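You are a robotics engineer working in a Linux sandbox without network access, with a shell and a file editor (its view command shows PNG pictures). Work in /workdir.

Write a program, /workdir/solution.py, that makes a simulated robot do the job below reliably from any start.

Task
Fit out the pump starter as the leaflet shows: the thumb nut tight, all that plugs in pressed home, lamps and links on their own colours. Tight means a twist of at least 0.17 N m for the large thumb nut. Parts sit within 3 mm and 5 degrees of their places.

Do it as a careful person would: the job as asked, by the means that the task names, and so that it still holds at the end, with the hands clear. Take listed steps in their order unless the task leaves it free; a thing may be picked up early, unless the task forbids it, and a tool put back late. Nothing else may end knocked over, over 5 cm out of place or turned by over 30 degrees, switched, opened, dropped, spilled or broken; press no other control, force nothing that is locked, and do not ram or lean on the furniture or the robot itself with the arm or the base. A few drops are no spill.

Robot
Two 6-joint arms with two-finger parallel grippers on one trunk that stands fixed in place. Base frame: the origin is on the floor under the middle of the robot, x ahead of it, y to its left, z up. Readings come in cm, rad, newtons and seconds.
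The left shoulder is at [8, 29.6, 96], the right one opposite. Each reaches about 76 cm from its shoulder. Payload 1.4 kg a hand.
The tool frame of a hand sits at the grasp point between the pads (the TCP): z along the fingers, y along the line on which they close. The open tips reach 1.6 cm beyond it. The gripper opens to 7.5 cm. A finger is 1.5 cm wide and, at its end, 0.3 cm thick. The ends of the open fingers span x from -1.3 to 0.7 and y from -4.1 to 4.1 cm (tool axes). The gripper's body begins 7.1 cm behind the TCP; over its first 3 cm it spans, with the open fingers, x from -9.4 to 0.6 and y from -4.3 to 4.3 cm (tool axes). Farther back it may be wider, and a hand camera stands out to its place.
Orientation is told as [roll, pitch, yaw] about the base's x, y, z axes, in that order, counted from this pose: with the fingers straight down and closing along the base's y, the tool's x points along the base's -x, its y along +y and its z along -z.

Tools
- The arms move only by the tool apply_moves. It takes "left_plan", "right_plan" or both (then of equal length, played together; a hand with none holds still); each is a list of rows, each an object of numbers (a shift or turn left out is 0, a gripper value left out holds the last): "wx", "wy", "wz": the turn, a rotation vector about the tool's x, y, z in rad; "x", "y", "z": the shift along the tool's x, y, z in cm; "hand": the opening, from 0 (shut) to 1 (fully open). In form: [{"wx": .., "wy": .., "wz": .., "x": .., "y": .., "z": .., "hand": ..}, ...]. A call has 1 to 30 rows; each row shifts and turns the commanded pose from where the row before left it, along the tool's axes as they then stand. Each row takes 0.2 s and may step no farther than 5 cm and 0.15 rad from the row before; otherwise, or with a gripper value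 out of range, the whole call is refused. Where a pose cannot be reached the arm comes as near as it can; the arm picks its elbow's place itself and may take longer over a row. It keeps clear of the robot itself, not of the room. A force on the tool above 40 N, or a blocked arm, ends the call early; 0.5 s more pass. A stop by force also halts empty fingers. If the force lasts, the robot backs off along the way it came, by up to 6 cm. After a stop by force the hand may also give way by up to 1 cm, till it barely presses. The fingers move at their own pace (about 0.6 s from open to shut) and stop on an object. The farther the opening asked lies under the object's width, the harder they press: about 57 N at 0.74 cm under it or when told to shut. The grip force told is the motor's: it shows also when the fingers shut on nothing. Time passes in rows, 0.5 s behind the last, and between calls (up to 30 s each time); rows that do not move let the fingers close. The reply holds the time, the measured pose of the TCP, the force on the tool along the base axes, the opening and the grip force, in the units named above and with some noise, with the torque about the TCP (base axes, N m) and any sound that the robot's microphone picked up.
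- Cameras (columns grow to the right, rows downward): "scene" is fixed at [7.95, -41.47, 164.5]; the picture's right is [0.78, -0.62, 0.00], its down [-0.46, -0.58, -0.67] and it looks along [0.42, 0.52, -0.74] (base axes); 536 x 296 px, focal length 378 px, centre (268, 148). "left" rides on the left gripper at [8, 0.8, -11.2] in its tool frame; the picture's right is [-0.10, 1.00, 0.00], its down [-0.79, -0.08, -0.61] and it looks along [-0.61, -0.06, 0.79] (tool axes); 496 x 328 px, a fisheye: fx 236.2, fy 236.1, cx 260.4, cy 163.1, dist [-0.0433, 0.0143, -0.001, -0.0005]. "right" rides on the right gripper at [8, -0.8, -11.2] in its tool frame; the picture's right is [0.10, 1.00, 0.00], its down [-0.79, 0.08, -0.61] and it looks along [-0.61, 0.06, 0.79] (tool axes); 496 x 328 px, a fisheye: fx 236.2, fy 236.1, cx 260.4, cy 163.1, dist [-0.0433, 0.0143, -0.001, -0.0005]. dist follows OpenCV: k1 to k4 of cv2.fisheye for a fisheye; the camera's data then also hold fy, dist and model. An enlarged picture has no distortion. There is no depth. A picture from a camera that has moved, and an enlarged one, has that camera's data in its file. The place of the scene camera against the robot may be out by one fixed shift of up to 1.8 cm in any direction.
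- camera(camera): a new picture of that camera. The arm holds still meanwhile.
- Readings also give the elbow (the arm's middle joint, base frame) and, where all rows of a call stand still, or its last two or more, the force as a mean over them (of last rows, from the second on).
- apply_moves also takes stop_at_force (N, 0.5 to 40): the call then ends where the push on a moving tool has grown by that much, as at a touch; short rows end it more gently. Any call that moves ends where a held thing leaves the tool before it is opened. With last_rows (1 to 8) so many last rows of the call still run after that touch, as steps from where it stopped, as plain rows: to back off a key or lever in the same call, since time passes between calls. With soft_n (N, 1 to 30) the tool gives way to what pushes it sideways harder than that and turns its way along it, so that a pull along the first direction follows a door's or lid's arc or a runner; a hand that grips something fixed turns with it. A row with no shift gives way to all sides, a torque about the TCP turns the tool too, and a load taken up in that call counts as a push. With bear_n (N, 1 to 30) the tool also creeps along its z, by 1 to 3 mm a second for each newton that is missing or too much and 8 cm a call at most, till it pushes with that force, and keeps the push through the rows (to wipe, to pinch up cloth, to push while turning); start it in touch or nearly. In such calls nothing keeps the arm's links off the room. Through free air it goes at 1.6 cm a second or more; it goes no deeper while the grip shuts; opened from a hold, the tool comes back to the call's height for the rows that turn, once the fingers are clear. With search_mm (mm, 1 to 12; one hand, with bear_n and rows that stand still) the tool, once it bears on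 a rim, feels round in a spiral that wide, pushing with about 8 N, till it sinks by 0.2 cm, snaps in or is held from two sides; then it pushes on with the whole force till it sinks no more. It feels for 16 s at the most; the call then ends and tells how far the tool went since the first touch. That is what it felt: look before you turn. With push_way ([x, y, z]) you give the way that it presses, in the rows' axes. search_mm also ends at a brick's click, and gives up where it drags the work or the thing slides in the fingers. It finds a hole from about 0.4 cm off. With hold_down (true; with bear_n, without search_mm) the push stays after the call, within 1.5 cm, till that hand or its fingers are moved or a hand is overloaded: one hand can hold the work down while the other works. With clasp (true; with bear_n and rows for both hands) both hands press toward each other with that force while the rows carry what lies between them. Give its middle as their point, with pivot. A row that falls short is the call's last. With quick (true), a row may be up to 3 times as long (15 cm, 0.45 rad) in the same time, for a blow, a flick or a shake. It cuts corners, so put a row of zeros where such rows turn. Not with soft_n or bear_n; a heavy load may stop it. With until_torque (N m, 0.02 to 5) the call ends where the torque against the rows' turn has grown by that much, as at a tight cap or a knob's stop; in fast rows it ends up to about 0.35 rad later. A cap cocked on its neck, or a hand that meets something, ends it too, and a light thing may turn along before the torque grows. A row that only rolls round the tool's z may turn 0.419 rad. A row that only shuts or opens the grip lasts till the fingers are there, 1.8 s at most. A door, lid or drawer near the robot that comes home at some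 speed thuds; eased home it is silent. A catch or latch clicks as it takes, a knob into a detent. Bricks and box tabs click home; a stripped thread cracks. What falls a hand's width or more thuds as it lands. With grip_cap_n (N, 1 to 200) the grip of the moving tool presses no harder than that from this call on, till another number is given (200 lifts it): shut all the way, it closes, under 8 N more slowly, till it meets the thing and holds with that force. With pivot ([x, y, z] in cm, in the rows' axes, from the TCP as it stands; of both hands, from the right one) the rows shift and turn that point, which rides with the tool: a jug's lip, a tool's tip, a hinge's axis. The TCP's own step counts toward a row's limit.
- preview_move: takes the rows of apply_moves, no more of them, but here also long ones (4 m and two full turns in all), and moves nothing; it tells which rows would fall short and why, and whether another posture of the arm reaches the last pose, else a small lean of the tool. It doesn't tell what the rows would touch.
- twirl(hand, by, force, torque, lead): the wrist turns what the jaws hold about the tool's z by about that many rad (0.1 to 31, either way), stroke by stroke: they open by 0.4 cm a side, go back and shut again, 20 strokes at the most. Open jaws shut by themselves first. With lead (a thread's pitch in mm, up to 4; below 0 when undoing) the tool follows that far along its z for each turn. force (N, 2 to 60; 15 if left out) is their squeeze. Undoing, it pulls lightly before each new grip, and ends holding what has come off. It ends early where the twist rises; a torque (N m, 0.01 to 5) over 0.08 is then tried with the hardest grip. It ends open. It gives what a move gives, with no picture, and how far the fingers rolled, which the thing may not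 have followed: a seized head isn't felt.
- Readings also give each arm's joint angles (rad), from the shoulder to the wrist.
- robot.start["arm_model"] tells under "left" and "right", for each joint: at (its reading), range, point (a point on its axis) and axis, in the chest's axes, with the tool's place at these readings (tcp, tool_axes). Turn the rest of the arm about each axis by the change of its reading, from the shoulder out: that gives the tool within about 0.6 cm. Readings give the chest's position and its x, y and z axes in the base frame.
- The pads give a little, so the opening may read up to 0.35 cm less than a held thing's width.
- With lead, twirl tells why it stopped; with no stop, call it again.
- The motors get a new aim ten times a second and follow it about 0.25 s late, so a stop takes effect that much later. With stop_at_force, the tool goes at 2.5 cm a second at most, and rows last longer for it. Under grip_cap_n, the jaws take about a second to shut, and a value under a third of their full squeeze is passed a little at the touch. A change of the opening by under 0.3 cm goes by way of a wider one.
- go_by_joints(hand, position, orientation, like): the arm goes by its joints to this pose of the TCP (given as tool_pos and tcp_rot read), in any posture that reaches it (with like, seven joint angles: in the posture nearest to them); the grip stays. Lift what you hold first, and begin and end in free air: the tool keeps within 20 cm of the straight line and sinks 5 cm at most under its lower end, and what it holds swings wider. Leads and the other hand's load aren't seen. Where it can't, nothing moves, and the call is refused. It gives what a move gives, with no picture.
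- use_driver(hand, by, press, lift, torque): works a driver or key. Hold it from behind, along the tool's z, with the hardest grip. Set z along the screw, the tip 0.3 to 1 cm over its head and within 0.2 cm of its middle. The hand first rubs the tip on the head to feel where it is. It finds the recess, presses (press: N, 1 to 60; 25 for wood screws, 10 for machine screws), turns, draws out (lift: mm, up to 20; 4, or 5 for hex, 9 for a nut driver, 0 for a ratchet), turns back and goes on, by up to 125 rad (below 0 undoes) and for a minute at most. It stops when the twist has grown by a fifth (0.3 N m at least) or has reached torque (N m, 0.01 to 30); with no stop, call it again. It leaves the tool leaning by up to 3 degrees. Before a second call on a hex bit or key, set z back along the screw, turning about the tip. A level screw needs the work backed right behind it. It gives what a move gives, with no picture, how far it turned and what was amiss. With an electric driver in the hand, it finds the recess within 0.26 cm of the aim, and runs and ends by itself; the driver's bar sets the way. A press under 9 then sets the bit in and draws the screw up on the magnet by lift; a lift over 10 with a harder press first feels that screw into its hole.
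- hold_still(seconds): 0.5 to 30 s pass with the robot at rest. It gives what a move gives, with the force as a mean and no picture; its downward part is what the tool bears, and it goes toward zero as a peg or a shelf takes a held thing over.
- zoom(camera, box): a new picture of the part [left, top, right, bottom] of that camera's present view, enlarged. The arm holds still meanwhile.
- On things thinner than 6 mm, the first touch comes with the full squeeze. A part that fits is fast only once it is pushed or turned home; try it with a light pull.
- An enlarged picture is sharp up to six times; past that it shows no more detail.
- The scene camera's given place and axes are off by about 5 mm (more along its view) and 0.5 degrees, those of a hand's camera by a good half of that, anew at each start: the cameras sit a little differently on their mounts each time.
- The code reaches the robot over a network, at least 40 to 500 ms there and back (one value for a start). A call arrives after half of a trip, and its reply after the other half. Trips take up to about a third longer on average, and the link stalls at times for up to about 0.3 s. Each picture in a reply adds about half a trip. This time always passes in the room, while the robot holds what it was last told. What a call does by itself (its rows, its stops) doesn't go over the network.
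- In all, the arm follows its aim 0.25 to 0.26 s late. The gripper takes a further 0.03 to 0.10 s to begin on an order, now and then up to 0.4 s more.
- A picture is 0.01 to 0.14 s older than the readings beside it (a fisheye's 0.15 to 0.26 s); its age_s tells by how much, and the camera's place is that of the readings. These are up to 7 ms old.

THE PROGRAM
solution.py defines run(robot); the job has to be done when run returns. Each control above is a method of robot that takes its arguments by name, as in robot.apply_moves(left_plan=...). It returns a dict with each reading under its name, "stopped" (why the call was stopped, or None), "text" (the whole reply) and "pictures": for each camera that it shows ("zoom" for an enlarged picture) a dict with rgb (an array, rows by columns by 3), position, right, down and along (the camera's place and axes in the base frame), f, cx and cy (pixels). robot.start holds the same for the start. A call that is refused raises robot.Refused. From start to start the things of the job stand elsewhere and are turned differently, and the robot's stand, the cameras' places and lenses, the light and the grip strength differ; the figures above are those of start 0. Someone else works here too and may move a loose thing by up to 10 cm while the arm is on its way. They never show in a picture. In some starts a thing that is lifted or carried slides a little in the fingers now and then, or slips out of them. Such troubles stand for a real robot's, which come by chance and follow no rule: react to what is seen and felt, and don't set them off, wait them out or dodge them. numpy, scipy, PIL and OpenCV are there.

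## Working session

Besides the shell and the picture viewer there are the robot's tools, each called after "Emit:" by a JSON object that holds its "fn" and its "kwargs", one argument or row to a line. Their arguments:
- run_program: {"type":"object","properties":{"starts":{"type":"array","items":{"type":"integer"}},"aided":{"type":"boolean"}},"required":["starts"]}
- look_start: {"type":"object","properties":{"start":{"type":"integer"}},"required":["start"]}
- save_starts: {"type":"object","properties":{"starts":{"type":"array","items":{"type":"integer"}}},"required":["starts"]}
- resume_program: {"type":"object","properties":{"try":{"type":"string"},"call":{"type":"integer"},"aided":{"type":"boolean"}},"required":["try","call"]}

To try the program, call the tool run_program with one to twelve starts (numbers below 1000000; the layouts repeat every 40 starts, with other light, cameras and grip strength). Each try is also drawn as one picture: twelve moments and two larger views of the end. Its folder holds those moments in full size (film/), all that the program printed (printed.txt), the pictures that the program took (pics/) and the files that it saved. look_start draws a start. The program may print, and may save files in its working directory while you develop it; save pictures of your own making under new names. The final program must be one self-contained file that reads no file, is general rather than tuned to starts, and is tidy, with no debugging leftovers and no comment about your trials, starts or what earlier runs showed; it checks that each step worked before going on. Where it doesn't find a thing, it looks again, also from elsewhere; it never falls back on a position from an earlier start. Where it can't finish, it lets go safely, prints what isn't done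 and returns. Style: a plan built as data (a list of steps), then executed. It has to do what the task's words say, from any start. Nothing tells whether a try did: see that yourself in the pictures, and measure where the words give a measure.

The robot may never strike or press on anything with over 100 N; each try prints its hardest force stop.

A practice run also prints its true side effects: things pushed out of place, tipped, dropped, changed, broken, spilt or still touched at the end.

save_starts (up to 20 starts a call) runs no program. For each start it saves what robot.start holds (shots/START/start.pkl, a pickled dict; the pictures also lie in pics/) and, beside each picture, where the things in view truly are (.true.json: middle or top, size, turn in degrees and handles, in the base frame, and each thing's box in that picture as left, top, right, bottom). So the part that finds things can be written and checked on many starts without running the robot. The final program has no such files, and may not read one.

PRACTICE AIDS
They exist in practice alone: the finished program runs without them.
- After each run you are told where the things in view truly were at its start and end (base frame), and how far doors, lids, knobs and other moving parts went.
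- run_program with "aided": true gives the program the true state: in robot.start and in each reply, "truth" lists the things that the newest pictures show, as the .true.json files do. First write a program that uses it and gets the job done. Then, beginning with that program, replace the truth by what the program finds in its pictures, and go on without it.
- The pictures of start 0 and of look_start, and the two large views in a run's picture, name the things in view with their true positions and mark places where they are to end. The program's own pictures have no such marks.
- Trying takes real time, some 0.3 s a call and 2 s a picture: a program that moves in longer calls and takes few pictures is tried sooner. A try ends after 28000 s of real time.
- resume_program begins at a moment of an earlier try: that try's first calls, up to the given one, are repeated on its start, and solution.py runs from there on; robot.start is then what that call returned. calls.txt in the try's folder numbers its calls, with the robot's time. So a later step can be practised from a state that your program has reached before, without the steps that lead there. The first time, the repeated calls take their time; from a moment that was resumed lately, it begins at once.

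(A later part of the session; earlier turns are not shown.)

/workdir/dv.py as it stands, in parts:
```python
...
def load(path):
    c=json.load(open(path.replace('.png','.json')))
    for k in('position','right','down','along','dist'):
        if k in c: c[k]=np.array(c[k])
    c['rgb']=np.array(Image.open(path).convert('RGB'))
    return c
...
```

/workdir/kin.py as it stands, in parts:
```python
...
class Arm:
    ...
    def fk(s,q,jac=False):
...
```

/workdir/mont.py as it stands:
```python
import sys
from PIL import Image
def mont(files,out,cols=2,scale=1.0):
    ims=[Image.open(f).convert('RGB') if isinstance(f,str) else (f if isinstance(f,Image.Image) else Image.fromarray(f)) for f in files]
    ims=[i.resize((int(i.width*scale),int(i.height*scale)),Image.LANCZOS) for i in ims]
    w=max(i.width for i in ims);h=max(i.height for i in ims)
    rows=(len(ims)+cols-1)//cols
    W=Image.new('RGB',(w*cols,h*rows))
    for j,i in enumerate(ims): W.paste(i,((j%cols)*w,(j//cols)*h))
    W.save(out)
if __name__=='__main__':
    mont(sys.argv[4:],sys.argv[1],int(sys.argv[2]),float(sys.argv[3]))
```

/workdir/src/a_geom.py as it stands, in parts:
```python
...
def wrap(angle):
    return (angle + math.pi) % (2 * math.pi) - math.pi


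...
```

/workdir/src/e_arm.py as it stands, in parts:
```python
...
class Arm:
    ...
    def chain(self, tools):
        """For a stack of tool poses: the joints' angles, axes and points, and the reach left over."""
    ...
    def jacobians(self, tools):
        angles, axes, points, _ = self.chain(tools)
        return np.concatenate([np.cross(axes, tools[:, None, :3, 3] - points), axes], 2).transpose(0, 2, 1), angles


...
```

```bash
cd /workdir && cat src/g_bench.py V.py t_find.py devlib.py dv.py
```

```text
# ---------------------------------------------------------------- what is where

CELL = 0.2
GRID_ORIGIN = np.array([5.0, -60.0])
GRID_SHAPE = (500, 600)
GOOD_FIT = 0.5
LOOKOUTS = [("left", 34, 20, 0), ("right", 34, -10, 0), ("left", 38, 26, 15), ("right", 40, -16, -5),
            ("left", 40, 12, -12), ("right", 38, -4, 15), ("left", 30, 16, 0), ("right", 30, -14, -15)]


def cells_of(points):
    cells = ((points[..., :2] - GRID_ORIGIN) / CELL + 0.5).astype(np.int32)
    return np.clip(cells[..., 0], 0, GRID_SHAPE[0] - 1), np.clip(cells[..., 1], 0, GRID_SHAPE[1] - 1)


def disc(radius):
    size = 2 * round(radius / CELL) + 1
    return cv2.getStructuringElement(cv2.MORPH_ELLIPSE, (size, size))


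def yaws(count):
    return [upright(0, 0, 0, 2 * math.pi * k / count) for k in range(count)]


def levelled(frame, like):
    """The frame set down the way that `like` rests, keeping its own place and heading."""
    change = frame[:3, :3] @ like[:3, :3].T
    heading = math.atan2(change[1, 0] - change[0, 1], change[0, 0] + change[1, 1])
    return pose(turn([0, 0, heading]) @ like[:3, :3], np.r_[frame[:2, 3], like[2, 3]])


class Bench:
    """The things on the table as last seen, and the ways of seeing them."""

    def __init__(self, robot):
        self.things = make_kit()
        self.board = self.things["board"]
        self.hands = {side: Hand(robot, side) for side in ("left", "right")}
        self.table_votes = np.zeros(GRID_SHAPE, np.float32)

    @property
    def level(self):
        return self.board.local[2, 3]

    def riders(self, thing):
        return [other for other in self.things.values() if other.holder is thing]

    def assembly(self, thing):
        return joined(thing.body, *(moved(rider.body, rider.local) for rider in self.riders(thing)))

    def known(self, *without):
        return [thing for thing in self.things.values() if thing not in without and thing.pose is not None]

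    def surroundings(self, hand, *without):
        """Whatever else the hand's camera may see, with poses in the camera frame."""
        cam_room = inv(hand.camera)
        return [(thing.body, cam_room @ thing.pose) for thing in self.known(*without)] + hand.gripper_view()

    def fit(self, hand, pictures, thing, guess, shift, angle, strides=COARSE):
        """Fits a thing, with all that is on it, near a pose in the room; the doubts count along the room's axes."""
        doubt = doubt_about(pose(guess[:3, :3].T), shift, angle)
        return fit_pose(pictures, self.assembly(thing), inv(hand.camera) @ guess, doubt,
                        self.surroundings(hand, thing, *self.riders(thing)), strides)

    def accept(self, hand, thing, fit, like, anchored=False):
        """Places a thing that rests like the given pose, and learns from it where the hand truly is."""
        seen = levelled(hand.camera @ fit.pose, like)
        anchored = anchored and norm(difference(seen, like)[:2]) < 2.5
        doubt = 4 * fit.doubt
        if not anchored:
            doubt = doubt + doubt_about(pose(seen[:3, :3].T), [5, 5, 0.03], [0.1 * DEG, 0.1 * DEG, 1])
        lever = adjoint(hand.mount @ fit.pose)
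        hand.errors.learn(hand.read, (like if anchored else seen) @ inv(hand.mount @ fit.pose), lever @ doubt @ lever.T)
        if not anchored:
            thing.local = levelled(hand.camera @ fit.pose, like)

    def track(self, hand, pictures, thing, shift=0.6, angle=2 * DEG):
        """Measures a thing that stands about where it was; tells whether it is there."""
        if thing.local is None:
            return False
        for strides in (COARSE, (16, 12, 8) + COARSE):
            fit = self.fit(hand, pictures, thing, thing.local, [shift, shift, 0.6 * shift], [angle, angle, 2 * angle], strides)
            LOG("track", hand.side, thing.name, round(fit.quality, 2), fit.count, difference(thing.local, hand.camera @ fit.pose))  # DEV
            SHOW(pictures, self.assembly(thing), fit, self.surroundings(hand, thing, *self.riders(thing)), thing.name)  # DEV
            if fit.quality > GOOD_FIT and fit.count > 15:
                self.accept(hand, thing, fit, thing.local, thing is self.board)
                return True
            shift *= 2
        return False

    def search(self, hand, picture, thing):
        """Looks for a thing anywhere on the table in one picture; tells whether it was found."""
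        body = self.assembly(thing)
        hidden = covered(picture, self.surroundings(hand, thing, *self.riders(thing)), 0.15)
        rests = yaws(1 if getattr(thing, "is_round", False) else int(18 + 3.5 * radius_of(body)))
        unsure = not hand.errors.sightings
        levels = [self.level] if self.board.local is not None else hand.arm.base[2] - np.arange(13, 32, 6)
        guesses = sorted((guess for level in levels
                          for guess in search_plane(picture, hand.camera, body, rests, level, hidden)),
                         key=lambda guess: -guess[0])[:4]
        shift, angle = (2.5, 5 * DEG) if unsure else ([1, 1, 0.3], np.array([0.7, 0.7, 8]) * DEG)
        fits = [(self.fit(hand, [picture], thing, guess, shift, angle, (4, 3, 2, 2, 1, 1)), score, guess)
                for score, guess in guesses if score > 0.5]
        LOG("search", hand.side, thing.name, [(round(float(s), 2), round(float(f.quality), 2), f.count, g[:3, 3].round(1).tolist()) for f, s, g in fits])  # DEV
        fits = [entry for entry in fits if entry[0].quality > GOOD_FIT and entry[0].count > 8]
        if not fits:
            return False
        fit, _, guess = max(fits, key=lambda entry: entry[0].quality + entry[1])
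        SHOW([picture], body, fit, self.surroundings(hand, thing, *self.riders(thing)), thing.name)  # DEV
        if self.board.local is None:
            seen = hand.pose @ hand.mount @ fit.pose
            tilt = turn_vector(levelled(seen, guess)[:3, :3] @ seen[:3, :3].T)
            seen = offset_by(hand.pose, np.r_[0, 0, 0, tilt]) @ hand.mount @ fit.pose
            guess = raised(guess, seen[2, 3] - guess[2, 3])
            thing.local = levelled(seen, guess)
        if thing is self.board and unsure:
            lever = adjoint(hand.mount @ fit.pose)
            hand.errors.learn(hand.read, thing.local @ inv(hand.mount @ fit.pose), 4 * lever @ fit.doubt @ lever.T)
        else:
            self.accept(hand, thing, fit, guess)
        return True

    def balance(self, hand, picture):
        """Sets the hand's colour gains by the table, which fills most of the upper part of a lookout's picture."""
        rgb = picture.smooth[:picture.size[1] // 2:3, ::3].reshape(-1, 3)
        features = colour_features(rgb) * [1, 1, 0.25]
        middle = np.median(features, 0)
        for _ in range(4):
            near = norm(features - middle, axis=1) < 0.08
            middle = np.median(features[near], 0) if near.any() else middle
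        hand.gain = TABLE_RGB / np.median(rgb[near] if near.any() else rgb, 0)
        picture.set_gain(hand.gain)

    def map_table(self, hand, picture):
        grid = np.stack(np.meshgrid(*map(np.arange, GRID_SHAPE), indexing="ij"), -1) * CELL + GRID_ORIGIN
        pixels = picture.pixels(carry(inv(hand.camera), np.dstack([grid, np.full(GRID_SHAPE, self.level)])))
        self.table_votes = np.maximum(self.table_votes, sample(picture.material(TABLE, 2.0), pixels) * picture.shows(pixels))

    def table_area(self):
        """The cells inside the outline of all that was seen as table top."""
        bare = cv2.morphologyEx((self.table_votes > 0.5).astype(np.uint8), cv2.MORPH_OPEN, disc(1.0))
        outline = max(cv2.findContours(bare, cv2.RETR_EXTERNAL, cv2.CHAIN_APPROX_SIMPLE)[0], key=cv2.contourArea)
        return cv2.fillConvexPoly(np.zeros_like(bare), cv2.convexHull(outline), 1)

    def take_stock(self, hand, wanted):
        """From a lookout: measures the board again and finds whatever is wanted and in view."""
        picture = hand.look(np.array([0, -0.18, 1.0]), 120)
        if not hand.errors.sightings:
            self.balance(hand, picture)
        seen = hand.errors.sightings and self.track(hand, [picture], self.board)
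        if not (seen or self.search(hand, picture, self.board) or hand.errors.sightings):
            return
        self.map_table(hand, picture)
        for thing in wanted:
            if thing.local is None:
                self.search(hand, picture, thing)


import glob as _g
def LOG(*a): print(*a)
def SHOW(*a): pass
for _f in sorted(_g.glob('/workdir/src/[a-y]_*.py'),key=lambda f:f.replace('a_mat','a_zmat')): exec(compile(open(_f).read(),_f,'exec'))
from dv import *
np.set_printoptions(suppress=True,precision=3,linewidth=160)
def overlay(pc,items,others=(),scale=1):
    im=cv2.resize(pc.rgb,None,fx=scale,fy=scale,interpolation=cv2.INTER_CUBIC)
    for body,T in items:
        e=visible_edges(pc,body,T,others,5.)
        if not len(e.points): continue
        _,px,n=project_edges(pc,e,T); d,w=find_edges(pc,px,n,e.colours,1)
        for p,dd,ww in zip(px,d,w):
            cv2.circle(im,tuple(np.round(((p+.5)*scale-.5)*8).astype(int)),6,(0,255,0) if abs(dd)<1.8 and ww>.12 else (255,0,255),-1,cv2.LINE_AA,3)
    return im
def run_views(d):
    L=pickle.load(open(d+'/log.pkl','rb'));files=sorted(glob.glob(d+'/pics/*_zoom.png'));out=[];last=L[0][2];k=0;pid=0
    for n,a,r in L:
        if 'left_tool_pos' in r: last=r;pid+=1
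        if n=='zoom':
            out.append(dict(file=files[k],hand=a['camera'],read=last,tag=r.get('tag'),pid=pid,dir=d,start=int(d.split('start')[-1])));k+=1
    return out
from V import *
import time,sys
W,C=pickle.load(open('bundle.pkl','rb'))
class Fake:
    def zoom(s,camera,box): return {'pictures':{'zoom':s.data}}
for s in map(int,sys.argv[1:]):
    d=f'runs/006_start{s}';r=Fake();r.start=pickle.load(open(d+'/log.pkl','rb'))[0][2]
    for h in('left','right'): r.start['pictures'][h]['rgb']=np.zeros((328,496,3))
    b=Bench(r);want=[b.things[n] for n in('fuse block','lamp block','strap rest','start capacitor','run capacitor','thumb nut')];t=time.time()
    for v in run_views(d):
        if v['tag'][0]=='survey':
            r.data=load(v['file']);h=b.hands[v['hand']];b.take_stock(h,want)
    A=W['board']@inv(b.board.local);print('START',s,'t',round(time.time()-t,1),'board',six_of(b.board.local))
    for n,k in zip(want,['fuseblock','lampblock','rest','start','run','nut']): print('   ',n.name,None if n.local is None else difference(W[s,k],A@n.local)[[0,1,5]])
import pickle, time
class Log:
    def __init__(s,robot):
        s.tag=None; s.r=robot; s.start=robot.start; s.Refused=robot.Refused; s.log=[('start',{},s.slim(robot.start))]
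    def slim(s,r):
        d={k:v for k,v in r.items() if k not in('pictures',)}
        d['pictures']={c:{k:v for k,v in p.items() if k!='rgb'} for c,p in r.get('pictures',{}).items()}
        d['tag']=getattr(s,'tag',None)
        return d
    def __getattr__(s,n):
        def f(**k):
            r=getattr(s.r,n)(**k); s.log.append((n,k,s.slim(r))); return r
        return f
    def save(s): pickle.dump(s.log,open('log.pkl','wb'))
class Mover:
    def __init__(s,robot):
        s.r=robot; s.last=robot.start; s.arm={h:Arm(robot.start,h) for h in('left','right')}
        s.cmd={h:read_pose(robot.start,h) for h in('left','right')}
    def rows(s,h,T,step=3.,rstep=0.1,hand=None):
        C=s.cmd[h]; w=vr(C[:3,:3].T@T[:3,:3]); d=T[:3,3]-C[:3,3]
        n=int(max(1,np.ceil(np.linalg.norm(d)/step),np.ceil(np.linalg.norm(w)/rstep)))
        out=[];R=C[:3,:3]
        for i in range(n):
            l=R.T@d/n; R=R@rv(w/n)
            o=dict(x=l[0],y=l[1],z=l[2],wx=w[0]/n,wy=w[1]/n,wz=w[2]/n)
            if hand is not None:o['hand']=hand
            out.append({k:float(v) for k,v in o.items()})
        return out
    def go(s,h,T,step=3.,rstep=0.1,hand=None,still=0,**k):
        q=s.arm[h].ik(T)
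        if q is None or q[2]<0.33: print('UNREACHABLE',h,T[:3,3]); return None
        rows=s.rows(h,T,step,rstep,hand)+[{'x':0.}]*still
        for i in range(0,len(rows),30):
            s.last=s.r.apply_moves(**{h+'_plan':rows[i:i+30]},**k)
        s.cmd[h]=T.copy()
        return s.last
    def err(s,h):
        M=read_pose(s.last,h);C=s.cmd[h]
        return (M[:3,3]-C[:3,3]).round(2),np.degrees(vr(M[:3,:3]@C[:3,:3].T)).round(2)

def fish(c,P):
    d=np.asarray(P,float)-c['position'];x,y,z=d@c['right'],d@c['down'],d@c['along']
    if 'dist' not in c: return np.array([c['cx']+c['f']*x/z,c['cy']+c['f']*y/z])
    r=np.hypot(x,y);t=np.arctan2(r,z);k=c['dist']
    td=t*(1+k[0]*t**2+k[1]*t**4+k[2]*t**6+k[3]*t**8)
    return np.array([c['cx']+c['f']*td*x/r,c['cy']+c['fy']*td*y/r])
def view_pose(P,az,el,dist,off=15):
    az,el,off=np.radians([az,el,off])
    R=tool_rot(az,np.pi/2-el+off-np.radians(37.6))
    cam=np.array(P)-dist*np.array([np.cos(az)*np.cos(el),np.sin(az)*np.cos(el),-np.sin(el)])
    return T_(R,cam-R@[8,0,-11.2])
def zoom_at(robot,h,c,P,half):
    u,v=fish(c,P);H,W=c['rgb'].shape[:2]
    u=np.clip(u,half,W-half);v=np.clip(v,half,H-half)
    return robot.zoom(camera=h,box=[int(u-half),int(v-half),int(u+half),int(v+half)])
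import json,numpy as np,cv2,glob,pickle
from PIL import Image
from mont import mont
def load(path):
    c=json.load(open(path.replace('.png','.json')))
    for k in('position','right','down','along','dist'):
        if k in c: c[k]=np.array(c[k])
    c['rgb']=np.array(Image.open(path).convert('RGB'))
    return c
def pic(run,n): return load(glob.glob(f'runs/{run:03d}_*/pics/{n:03d}_*.png')[0])
def rectify(c,O,U,V,ur,vr_,s,grid=1):
    a,b=np.meshgrid(np.arange(ur[0],ur[1],s),np.arange(vr_[0],vr_[1],s))
    P=np.array(O)+a[...,None]*np.array(U)+b[...,None]*np.array(V)-c['position']
    z=P@c['along'];u=P@c['right']/z*c['f']+c['cx']-.5;v=P@c['down']/z*c['f']+c['cy']-.5
    im=cv2.remap(c['rgb'],u.astype('f4'),v.astype('f4'),cv2.INTER_CUBIC)
    ov=im.copy()
    for g in np.arange(np.ceil(ur[0]),ur[1],grid):
        x=int(round((g-ur[0])/s));cv2.line(ov,(x,0),(x,9999),(0,255,255),1);cv2.putText(im,'%g'%g,(x+2,12),0,.4,(255,255,0))
    for g in np.arange(np.ceil(vr_[0]),vr_[1],grid):
        y=int(round((g-vr_[0])/s));cv2.line(ov,(0,y),(9999,y),(0,255,255),1);cv2.putText(im,'%g'%g,(0,y-2),0,.4,(255,255,0))
    return cv2.addWeighted(im,.75,ov,.25,0)
```

View /workdir/start0/pics/000_scene.png

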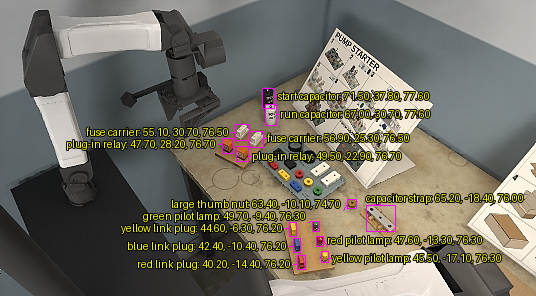

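```bash
cd /workdir && cat kin.py mont.py && grep -n "truth_of" -A22 models.py | head -60; ls runs runs/006_start1 runs/006_start1/pics shots/0 shots/0/pics v | head -150; cat shots/0/pics/000_scene.true.json | head -c 3500
```

```text
import numpy as np
from scipy.spatial.transform import Rotation as Rot
def rv(v): return Rot.from_rotvec(v).as_matrix()
def vr(R): return Rot.from_matrix(R).as_rotvec()
def T_(R=None,p=(0,0,0)):
    T=np.eye(4)
    if R is not None: T[:3,:3]=R
    T[:3,3]=p
    return T
inv=np.linalg.inv
DOWN=np.diag([-1.,1,-1])
def tool_rot(yaw,pitch,roll=0.):
    return rv([0,0,yaw])@rv([roll,0,0])@rv([0,-pitch,0])@DOWN
def read_pose(r,h):
    return T_(Rot.from_euler('xyz',r[h+'_tcp_rot']).as_matrix()@DOWN,r[h+'_tool_pos'])
J=[0,1,3,4,5,6]
class Arm:
    def __init__(s,start,h):
        m=start['arm_model'][h]; c=np.array(start['chest position'])
        s.at=np.array(m['at'])[J]; s.rng=np.array(m['range'])[J]
        s.pt=np.array(m['point'])[J]+c; s.ax=np.array(m['axis'])[J]; s.ax/=np.linalg.norm(s.ax,axis=1)[:,None]
        U,_,V=np.linalg.svd(np.array(m['tool_axes']).T)
        s.T0=T_(U@V,np.array(m['tcp'])+c)
        s.K=[np.array([[0,-a[2],a[1]],[a[2],0,-a[0]],[-a[1],a[0],0]]) for a in s.ax]
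    def fk(s,q,jac=False):
        T=np.eye(4);A=[];P=[]
        for i in range(6):
            A.append(T[:3,:3]@s.ax[i]);P.append(T[:3,:3]@s.pt[i]+T[:3,3])
            d=q[i]-s.at[i];K=s.K[i]
            R=np.eye(3)+np.sin(d)*K+(1-np.cos(d))*K@K
            T=T@T_(R,s.pt[i]-R@s.pt[i])
        T=T@s.T0
        if not jac: return T
        A=np.array(A);P=np.array(P)
        return T,np.vstack([np.cross(A,T[:3,3]-P).T,A.T]),P
    def ik(s,T,q=None):
        q=np.array(s.at if q is None else q,float)
        for it in range(60):
            F,Jm,_=s.fk(q,True)
            e=np.r_[T[:3,3]-F[:3,3],20*vr(T[:3,:3]@F[:3,:3].T)]
            if np.linalg.norm(e)<2e-3: return q
            Jm[3:]*=20
            d=np.linalg.solve(Jm.T@Jm+0.3*np.eye(6),Jm.T@e)
            q=np.clip(q+d/max(1,np.abs(d).max()/0.4),s.rng[:,0],s.rng[:,1])
        return None
import sys
from PIL import Image
def mont(files,out,cols=2,scale=1.0):
    ims=[Image.open(f).convert('RGB') if isinstance(f,str) else (f if isinstance(f,Image.Image) else Image.fromarray(f)) for f in files]
    ims=[i.resize((int(i.width*scale),int(i.height*scale)),Image.LANCZOS) for i in ims]
    w=max(i.width for i in ims);h=max(i.height for i in ims)
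    rows=(len(ims)+cols-1)//cols
    W=Image.new('RGB',(w*cols,h*rows))
    for j,i in enumerate(ims): W.paste(i,((j%cols)*w,(j//cols)*h))
    W.save(out)
if __name__=='__main__':
    mont(sys.argv[4:],sys.argv[1],int(sys.argv[2]),float(sys.argv[3]))
69:def truth_of(i):
70-    T={}
71-    for c in ['scene','left','right']:
72-        for t in json.load(open(f'shots/{i%40}/pics/000_{c}.true.json'))['things']: T[(t['name'],tuple(t['centre']))]=t
73-    g=lambda n:[t for (k,_),t in T.items() if k==n]
74-    def up(t,off=(0,0)): return upright(*t['centre'][:2],74,(t['yaw']+90)*DEG)@upright(*off)
75-    o={'start':up(g('start capacitor')[0]),'run':up(g('run capacitor')[0]),'rest':up(g('capacitor strap')[0])}
76-    if g('large thumb nut'): o['nut']=up(g('large thumb nut')[0])
77-    def pro(W,M):
78-        W=np.array(W)[:,:2];M=np.array(M,float);a=(W-W.mean(0))@[1,1j];b=(M-M.mean(0))@[1,1j];y=np.angle((a*b.conj()).sum())
79-        c=W.mean(0)@[1,1j]-np.exp(1j*y)*(M.mean(0)@[1,1j]);return upright(c.real,c.imag,74,y)
80-    o['lampblock']=pro([g(n)[0]['centre'] for n in['green pilot lamp','red pilot lamp','yellow pilot lamp','yellow link plug','blue link plug','red link plug']],[(3,4.4),(3,0),(3,-4.4),(-3,4.6),(-3,0),(-3,-4.6)])
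81-    so=lambda n:sorted([t['centre'] for t in g(n)],key=lambda c:-c[1])
82-    o['fuseblock']=pro(so('fuse carrier')+so('plug-in relay'),[(3.7,2.8),(3.7,-2.8),(-4.1,2.8),(-4.1,-2.8)])
83-    return o
84-def run_views(d):
85-    L=pickle.load(open(d+'/log.pkl','rb'));files=sorted(glob.glob(d+'/pics/*_zoom.png'));out=[];last=L[0][2];k=0;pid=0
86-    for n,a,r in L:
87-        if 'left_tool_pos' in r: last=r;pid+=1
88-        if n=='zoom':
89-            out.append(dict(file=files[k],hand=a['camera'],read=last,tag=r['tag'],pid=pid,dir=d,start=int(d.split('start')[-1])));k+=1
90-    return out
runs:
003_start0
004_start0
005_start0
006_start1
006_start10
006_start14
006_start18
006_start2
006_start23
006_start3
006_start7
007_start1
007_start10
007_start2
008_start1
008_start10

runs/006_start1:
calls.txt
film
film.png
log.pkl
pics
printed.txt
solution.py

runs/006_start1/pics:
000_left.json
000_left.png
000_right.json
000_right.png
000_scene.json
000_scene.png
003_zoom.json
003_zoom.png
004_zoom.json
004_zoom.png
007_zoom.json
007_zoom.png
009_zoom.json
009_zoom.png
012_zoom.json
012_zoom.png
014_zoom.json
014_zoom.png
016_zoom.json
016_zoom.png
019_zoom.json
019_zoom.png
023_zoom.json
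023_zoom.png
025_zoom.json
025_zoom.png
029_zoom.json
029_zoom.png
030_zoom.json
030_zoom.png
032_zoom.json
032_zoom.png
035_zoom.json
035_zoom.png
038_zoom.json
038_zoom.png
040_zoom.json
040_zoom.png
043_zoom.json
043_zoom.png
045_zoom.json
045_zoom.png

shots/0:
pics
start.pkl

shots/0/pics:
000_left.json
000_left.png
000_left.true.json
000_right.json
000_right.png
000_right.true.json
000_scene.json
000_scene.png
000_scene.true.json

v:
a.png
b.png
o1.txt
o2.txt
sc0.png
sc1.png
{"time_s": 0.0, "things": [{"name": "start capacitor", "centre": [71.5, 37.8, 77.6], "size": [4.0, 4.0, 7.3], "yaw": -73.0, "tilt": 0, "foot_top_z": [74.0, 81.3], "box": [262, 88, 274, 108]}, {"name": "run capacitor", "centre": [67.0, 30.7, 77.6], "size": [3.5, 3.5, 7.3], "yaw": -89.0, "tilt": 0, "foot_top_z": [74.0, 81.3], "box": [265, 104, 276, 125]}, {"name": "capacitor strap", "centre": [65.2, -18.4, 76.0], "size": [8.8, 2.2, 0.6], "yaw": -92.0, "tilt": 0, "foot_top_z": [75.7, 76.3], "box": [366, 205, 395, 231]}, {"name": "fuse carrier", "centre": [55.1, 30.7, 76.5], "size": [2.2, 5.0, 3.9], "yaw": -71.0, "tilt": 0, "foot_top_z": [74.5, 78.4], "box": [235, 124, 249, 140]}, {"name": "plug-in relay", "centre": [47.7, 28.2, 76.7], "size": [2.8, 2.2, 4.4], "yaw": -71.0, "tilt": 0, "foot_top_z": [74.5, 78.9], "box": [222, 138, 233, 153]}, {"name": "fuse carrier", "centre": [56.9, 25.3, 76.5], "size": [2.2, 5.0, 3.9], "yaw": -71.0, "tilt": 0, "foot_top_z": [74.5, 78.4], "box": [249, 131, 263, 147]}, {"name": "plug-in relay", "centre": [49.5, 22.9, 76.7], "size": [2.8, 2.2, 4.4], "yaw": -71.0, "tilt": 0, "foot_top_z": [74.5, 78.9], "box": [236, 146, 248, 161]}, {"name": "red pilot lamp", "centre": [47.6, -13.3, 76.3], "size": [1.8, 1.8, 3.6], "yaw": -119.0, "tilt": 0, "foot_top_z": [74.5, 78.1], "box":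 [316, 236, 323, 246]}, {"name": "red link plug", "centre": [40.2, -14.4, 76.2], "size": [3.0, 1.2, 3.3], "yaw": -119.0, "tilt": 0, "foot_top_z": [74.5, 77.8], "box": [297, 255, 305, 269]}, {"name": "yellow pilot lamp", "centre": [45.5, -17.1, 76.3], "size": [1.8, 1.8, 3.6], "yaw": -119.0, "tilt": 0, "foot_top_z": [74.5, 78.1], "box": [321, 251, 328, 262]}, {"name": "yellow link plug", "centre": [44.6, -6.3, 76.2], "size": [3.0, 1.2, 3.3], "yaw": -119.0, "tilt": 0, "foot_top_z": [74.5, 77.8], "box": [289, 222, 296, 236]}, {"name": "green pilot lamp", "centre": [49.7, -9.4, 76.3], "size": [1.8, 1.8, 3.6], "yaw": -119.0, "tilt": 0, "foot_top_z": [74.5, 78.1], "box": [312, 221, 319, 231]}, {"name": "blue link plug", "centre": [42.4, -10.4, 76.2], "size": [3.0, 1.2, 3.3], "yaw": -119.0, "tilt": 0, "foot_top_z": [74.5, 77.8], "box": [293, 238, 300, 252]}, {"name": "large thumb nut", "centre": [63.4, -10.1, 74.7], "size": [2.4, 2.4, 1.4], "yaw": -114.0, "tilt": 0, "foot_top_z": [74.0, 75.4], "box": [347, 199, 356, 208]}, {"name": "brown mailer left front ear", "centre": [41.8, -39.5, 74.1], "handles": [[42.2, -37.6, 74.1]], "moves": "turns", "axis": [1.0, 0.0, 0.0], "pivot": [41.6, -42.0, 74.1], "now": -0.0, "shut_open": [90.0, 0.0]}, {"name": "brown mailer front wall", "centre": [41.7, -51.0, 74.1], "moves": "turns", "axis": [0.0, 1.0, 0.0], "pivot": [44.9, -51.0, 74.1], "now": 0.0, "shut_open": [90.0, 0.0]}]}
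```

```bash
cd /workdir && python mont.py v/a.png 3 0.8 runs/006_start1/pics/{003,009,012,016,023,035}_zoom.png && cat runs/006_start1/calls.txt | head -20 && cat runs/008_start1/printed.txt | tail -20; python -c "
import pickle
L=pickle.load(open('runs/008_start1/log.pkl','rb'))
for n,a,r in L[5:7]: print(n,str(a)[:200],{k:v for k,v in r.items() if k!='pictures'})
"
```

```text
1 2.2 s apply_moves
2 3.7 s apply_moves
3 3.9 s zoom
4 4.2 s zoom
5 6.4 s apply_moves
6 6.5 s zoom
7 9.7 s apply_moves
8 9.9 s zoom
9 12.0 s apply_moves
10 12.2 s zoom
11 14.4 s apply_moves
12 14.5 s zoom
13 16.9 s apply_moves
14 17.1 s zoom
15 20.3 s apply_moves
16 20.4 s zoom
17 22.5 s apply_moves
18 24.2 s apply_moves
19 24.4 s zoom
20 26.4 s apply_moves
apply_moves {'left_plan': [{'x': 0.2868977560135285, 'y': 0.03889206491279527, 'z': -0.03281897136136786, 'wx': 0.0009948990552024089, 'wy': 0.008865950324261273, 'wz': 0.0011839238678830754}]} {'stopped': None, 'text': "clock: 7.3\nleft_tool_pos: [63.14, 11.99, 88.02]\nleft_tcp_rot: [0.0, -0.703, -0.175]\nleft_force: [-4.0, 1.2, 0.2]\nleft_torque: [0.0, -0.04, 0.02]\nleft_width: 7.49\nleft_grip_force: 0.0\nleft_joint angles: [0.325, 0.908, 0.0, 1.025, 0.513, 1.669, 0.115]\nleft_elbow: [27.44, 22.99, 112.2]\nright_tool_pos: [29.36, -41.08, 99.36]\nright_tcp_rot: [-0.01, 0.009, -0.001]\nright_force: [-0.4, -0.1, 0.2]\nright_torque: [-0.03, -0.04, -0.03]\nright_width: 7.51\nright_grip_force: 0.1\nright_joint angles: [-0.374, 0.106, 0.0, 1.662, 1.379, 1.583, -0.37]\nright_elbow: [10.68, -31.62, 122.15]\nleft joints allow a turn about the tool's z of: [2.094, -1.92]\nchest position: [-0.0, -0.0, 96.01]\nchest axes: [[1.0, 0.0, 0.0], [0.0, 1.0, 0.0], [0.0, 0.0, 1.0]]", 'clock': 7.3, 'left_tool_pos': [63.14, 11.99, 88.02], 'left_tcp_rot': [0.0, -0.703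, -0.175], 'left_force': [-4.0, 1.2, 0.2], 'left_torque': [0.0, -0.04, 0.02], 'left_width': 7.49, 'left_grip_force': 0.0, 'left_joint angles': [0.325, 0.908, 0.0, 1.025, 0.513, 1.669, 0.115], 'left_elbow': [27.44, 22.99, 112.2], 'right_tool_pos': [29.36, -41.08, 99.36], 'right_tcp_rot': [-0.01, 0.009, -0.001], 'right_force': [-0.4, -0.1, 0.2], 'right_torque': [-0.03, -0.04, -0.03], 'right_width': 7.51, 'right_grip_force': 0.1, 'right_joint angles': [-0.374, 0.106, 0.0, 1.662, 1.379, 1.583, -0.37], 'right_elbow': [10.68, -31.62, 122.15], "left joints allow a turn about the tool's z of": [2.094, -1.92], 'chest position': [-0.0, -0.0, 96.01], 'chest axes': [[1.0, 0.0, 0.0], [0.0, 1.0, 0.0], [0.0, 0.0, 1.0]], 'tag': None}
apply_moves {'left_plan': [{'x': 0.1201999915397158, 'y': -0.014540184071095544, 'z': -0.07376005071195996, 'wx': -0.0002930985667772, 'wy': 0.004869004758318926, 'wz': -0.00035409243832719363}]} {'stopped': None, 'text': "clock: 8.2\nleft_tool_pos: [63.03, 11.97, 87.92]\nleft_tcp_rot: [0.001, -0.7, -0.175]\nleft_force: [5.8, -1.0, 1.4]\nleft_torque: [-0.02, 0.05, 0.0]\nleft_width: 7.49\nleft_grip_force: 0.0\nleft_joint angles: [0.325, 0.906, 0.0, 1.031, 0.51, 1.669, 0.115]\nleft_elbow: [27.38, 22.6, 112.44]\nright_tool_pos: [29.36, -41.08, 99.36]\nright_tcp_rot: [-0.01, 0.009, -0.001]\nright_force: [-0.1, 0.3, 0.8]\nright_torque: [0.02, 0.0, -0.02]\nright_width: 7.51\nright_grip_force: 0.0\nright_joint angles: [-0.374, 0.106, 0.0, 1.662, 1.379, 1.583, -0.37]\nright_elbow: [10.68, -31.62, 122.15]\nleft joints allow a turn about the tool's z of: [2.094, -1.92]\nchest position: [-0.0, -0.0, 96.01]\nchest axes: [[1.0, 0.0, 0.0], [0.0, 1.0, 0.0], [0.0, 0.0, 1.0]]", 'clock': 8.2, 'left_tool_pos': [63.03, 11.97, 87.92], 'left_tcp_rot': [0.001, -0.7, -0.175], 'left_force':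 [5.8, -1.0, 1.4], 'left_torque': [-0.02, 0.05, 0.0], 'left_width': 7.49, 'left_grip_force': 0.0, 'left_joint angles': [0.325, 0.906, 0.0, 1.031, 0.51, 1.669, 0.115], 'left_elbow': [27.38, 22.6, 112.44], 'right_tool_pos': [29.36, -41.08, 99.36], 'right_tcp_rot': [-0.01, 0.009, -0.001], 'right_force': [-0.1, 0.3, 0.8], 'right_torque': [0.02, 0.0, -0.02], 'right_width': 7.51, 'right_grip_force': 0.0, 'right_joint angles': [-0.374, 0.106, 0.0, 1.662, 1.379, 1.583, -0.37], 'right_elbow': [10.68, -31.62, 122.15], "left joints allow a turn about the tool's z of": [2.094, -1.92], 'chest position': [-0.0, -0.0, 96.01], 'chest axes': [[1.0, 0.0, 0.0], [0.0, 1.0, 0.0], [0.0, 0.0, 1.0]], 'tag': None}
```

View /workdir/v/a.png

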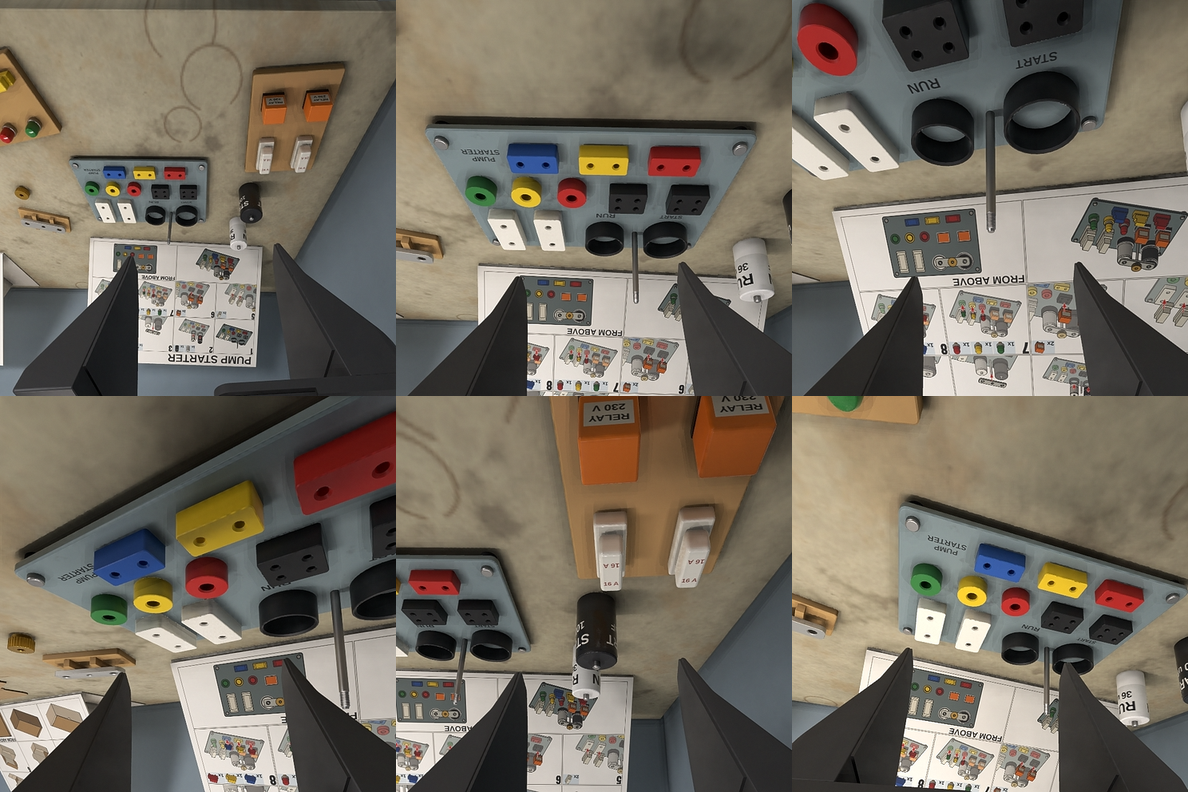

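```bash
cd /workdir && cat > t_arm.py <<'E'
from V import *
import kin
st=pickle.load(open('shots/0/start.pkl','rb'))
rng=np.random.default_rng(0)
for side in('left','right'):
    A=Arm(st,side);K=kin.Arm(st,side)
    print(side,A.ranges.T,A.lengths,A.wrist,A.base,A.signs)
    e=[]
    for i in range(200):
        q=np.array([rng.uniform(-1,1),rng.uniform(0,1.2),rng.uniform(.4,1.8),rng.uniform(0,1.3),rng.uniform(.7,2.4),rng.uniform(-1.8,1.8)])
        T,Jm,_=K.fk(q,True);ang,_,_,reach=A.chain(T[None])
        e.append(np.r_[A.readings+A.signs*wrap(ang[0]-A.reference)-q,np.abs(A.jacobians(T[None])[0][0]*A.signs-Jm).max(),reach[0],q[2]])
    e=np.array(e);print(np.abs(e[:,:7]).max(0));print(e[np.argsort(e[:,8])][::20,7:].T)
E
OMP_NUM_THREADS=1 python t_arm.py; ls runs/008_start1; tail -c 1500 runs/006_start1/printed.txt
```

```text
left [[-2.583 -1.536  0.035 -1.536  0.035 -2.059]
 [ 3.019  2.059  3.054  1.536  3.107  2.059]] [ 1.997 26.397 25.229  7.406] [ -4.394   0.005 -16.633] [ 5.98 30.01 95.99] [-1.  1.  1.  1. -1. -1.]
[0.    0.001 0.001 0.001 0.    0.    0.012]
[[ 0.185  0.47   1.322  2.583  3.976  5.373  6.958  8.48  10.635 12.958]
 [ 0.409  0.51   0.694  0.876  1.03   1.161  1.291  1.403  1.548  1.689]]
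right [[-2.583 -1.536  0.035 -1.536  0.035 -2.059]
 [ 3.019  2.059  3.054  1.536  3.107  2.059]] [ 2.    26.401 25.22   7.402] [ -4.4    -0.003 -16.632] [  5.98 -29.99  95.99] [1. 1. 1. 1. 1. 1.]
[0.    0.    0.001 0.    0.    0.    0.009]
[[ 0.165  0.482  1.145  1.944  2.978  4.088  5.832  7.595  9.658 12.29 ]
 [ 0.401  0.514  0.663  0.791  0.923  1.042  1.201  1.339  1.484  1.65 ]]
calls.txt
film
film.png
fine.pkl
log.pkl
pics
printed.txt
solution.py
UNREACHABLE left [42. 13. 92.]
UNREACHABLE right [42.  5. 92.]
```

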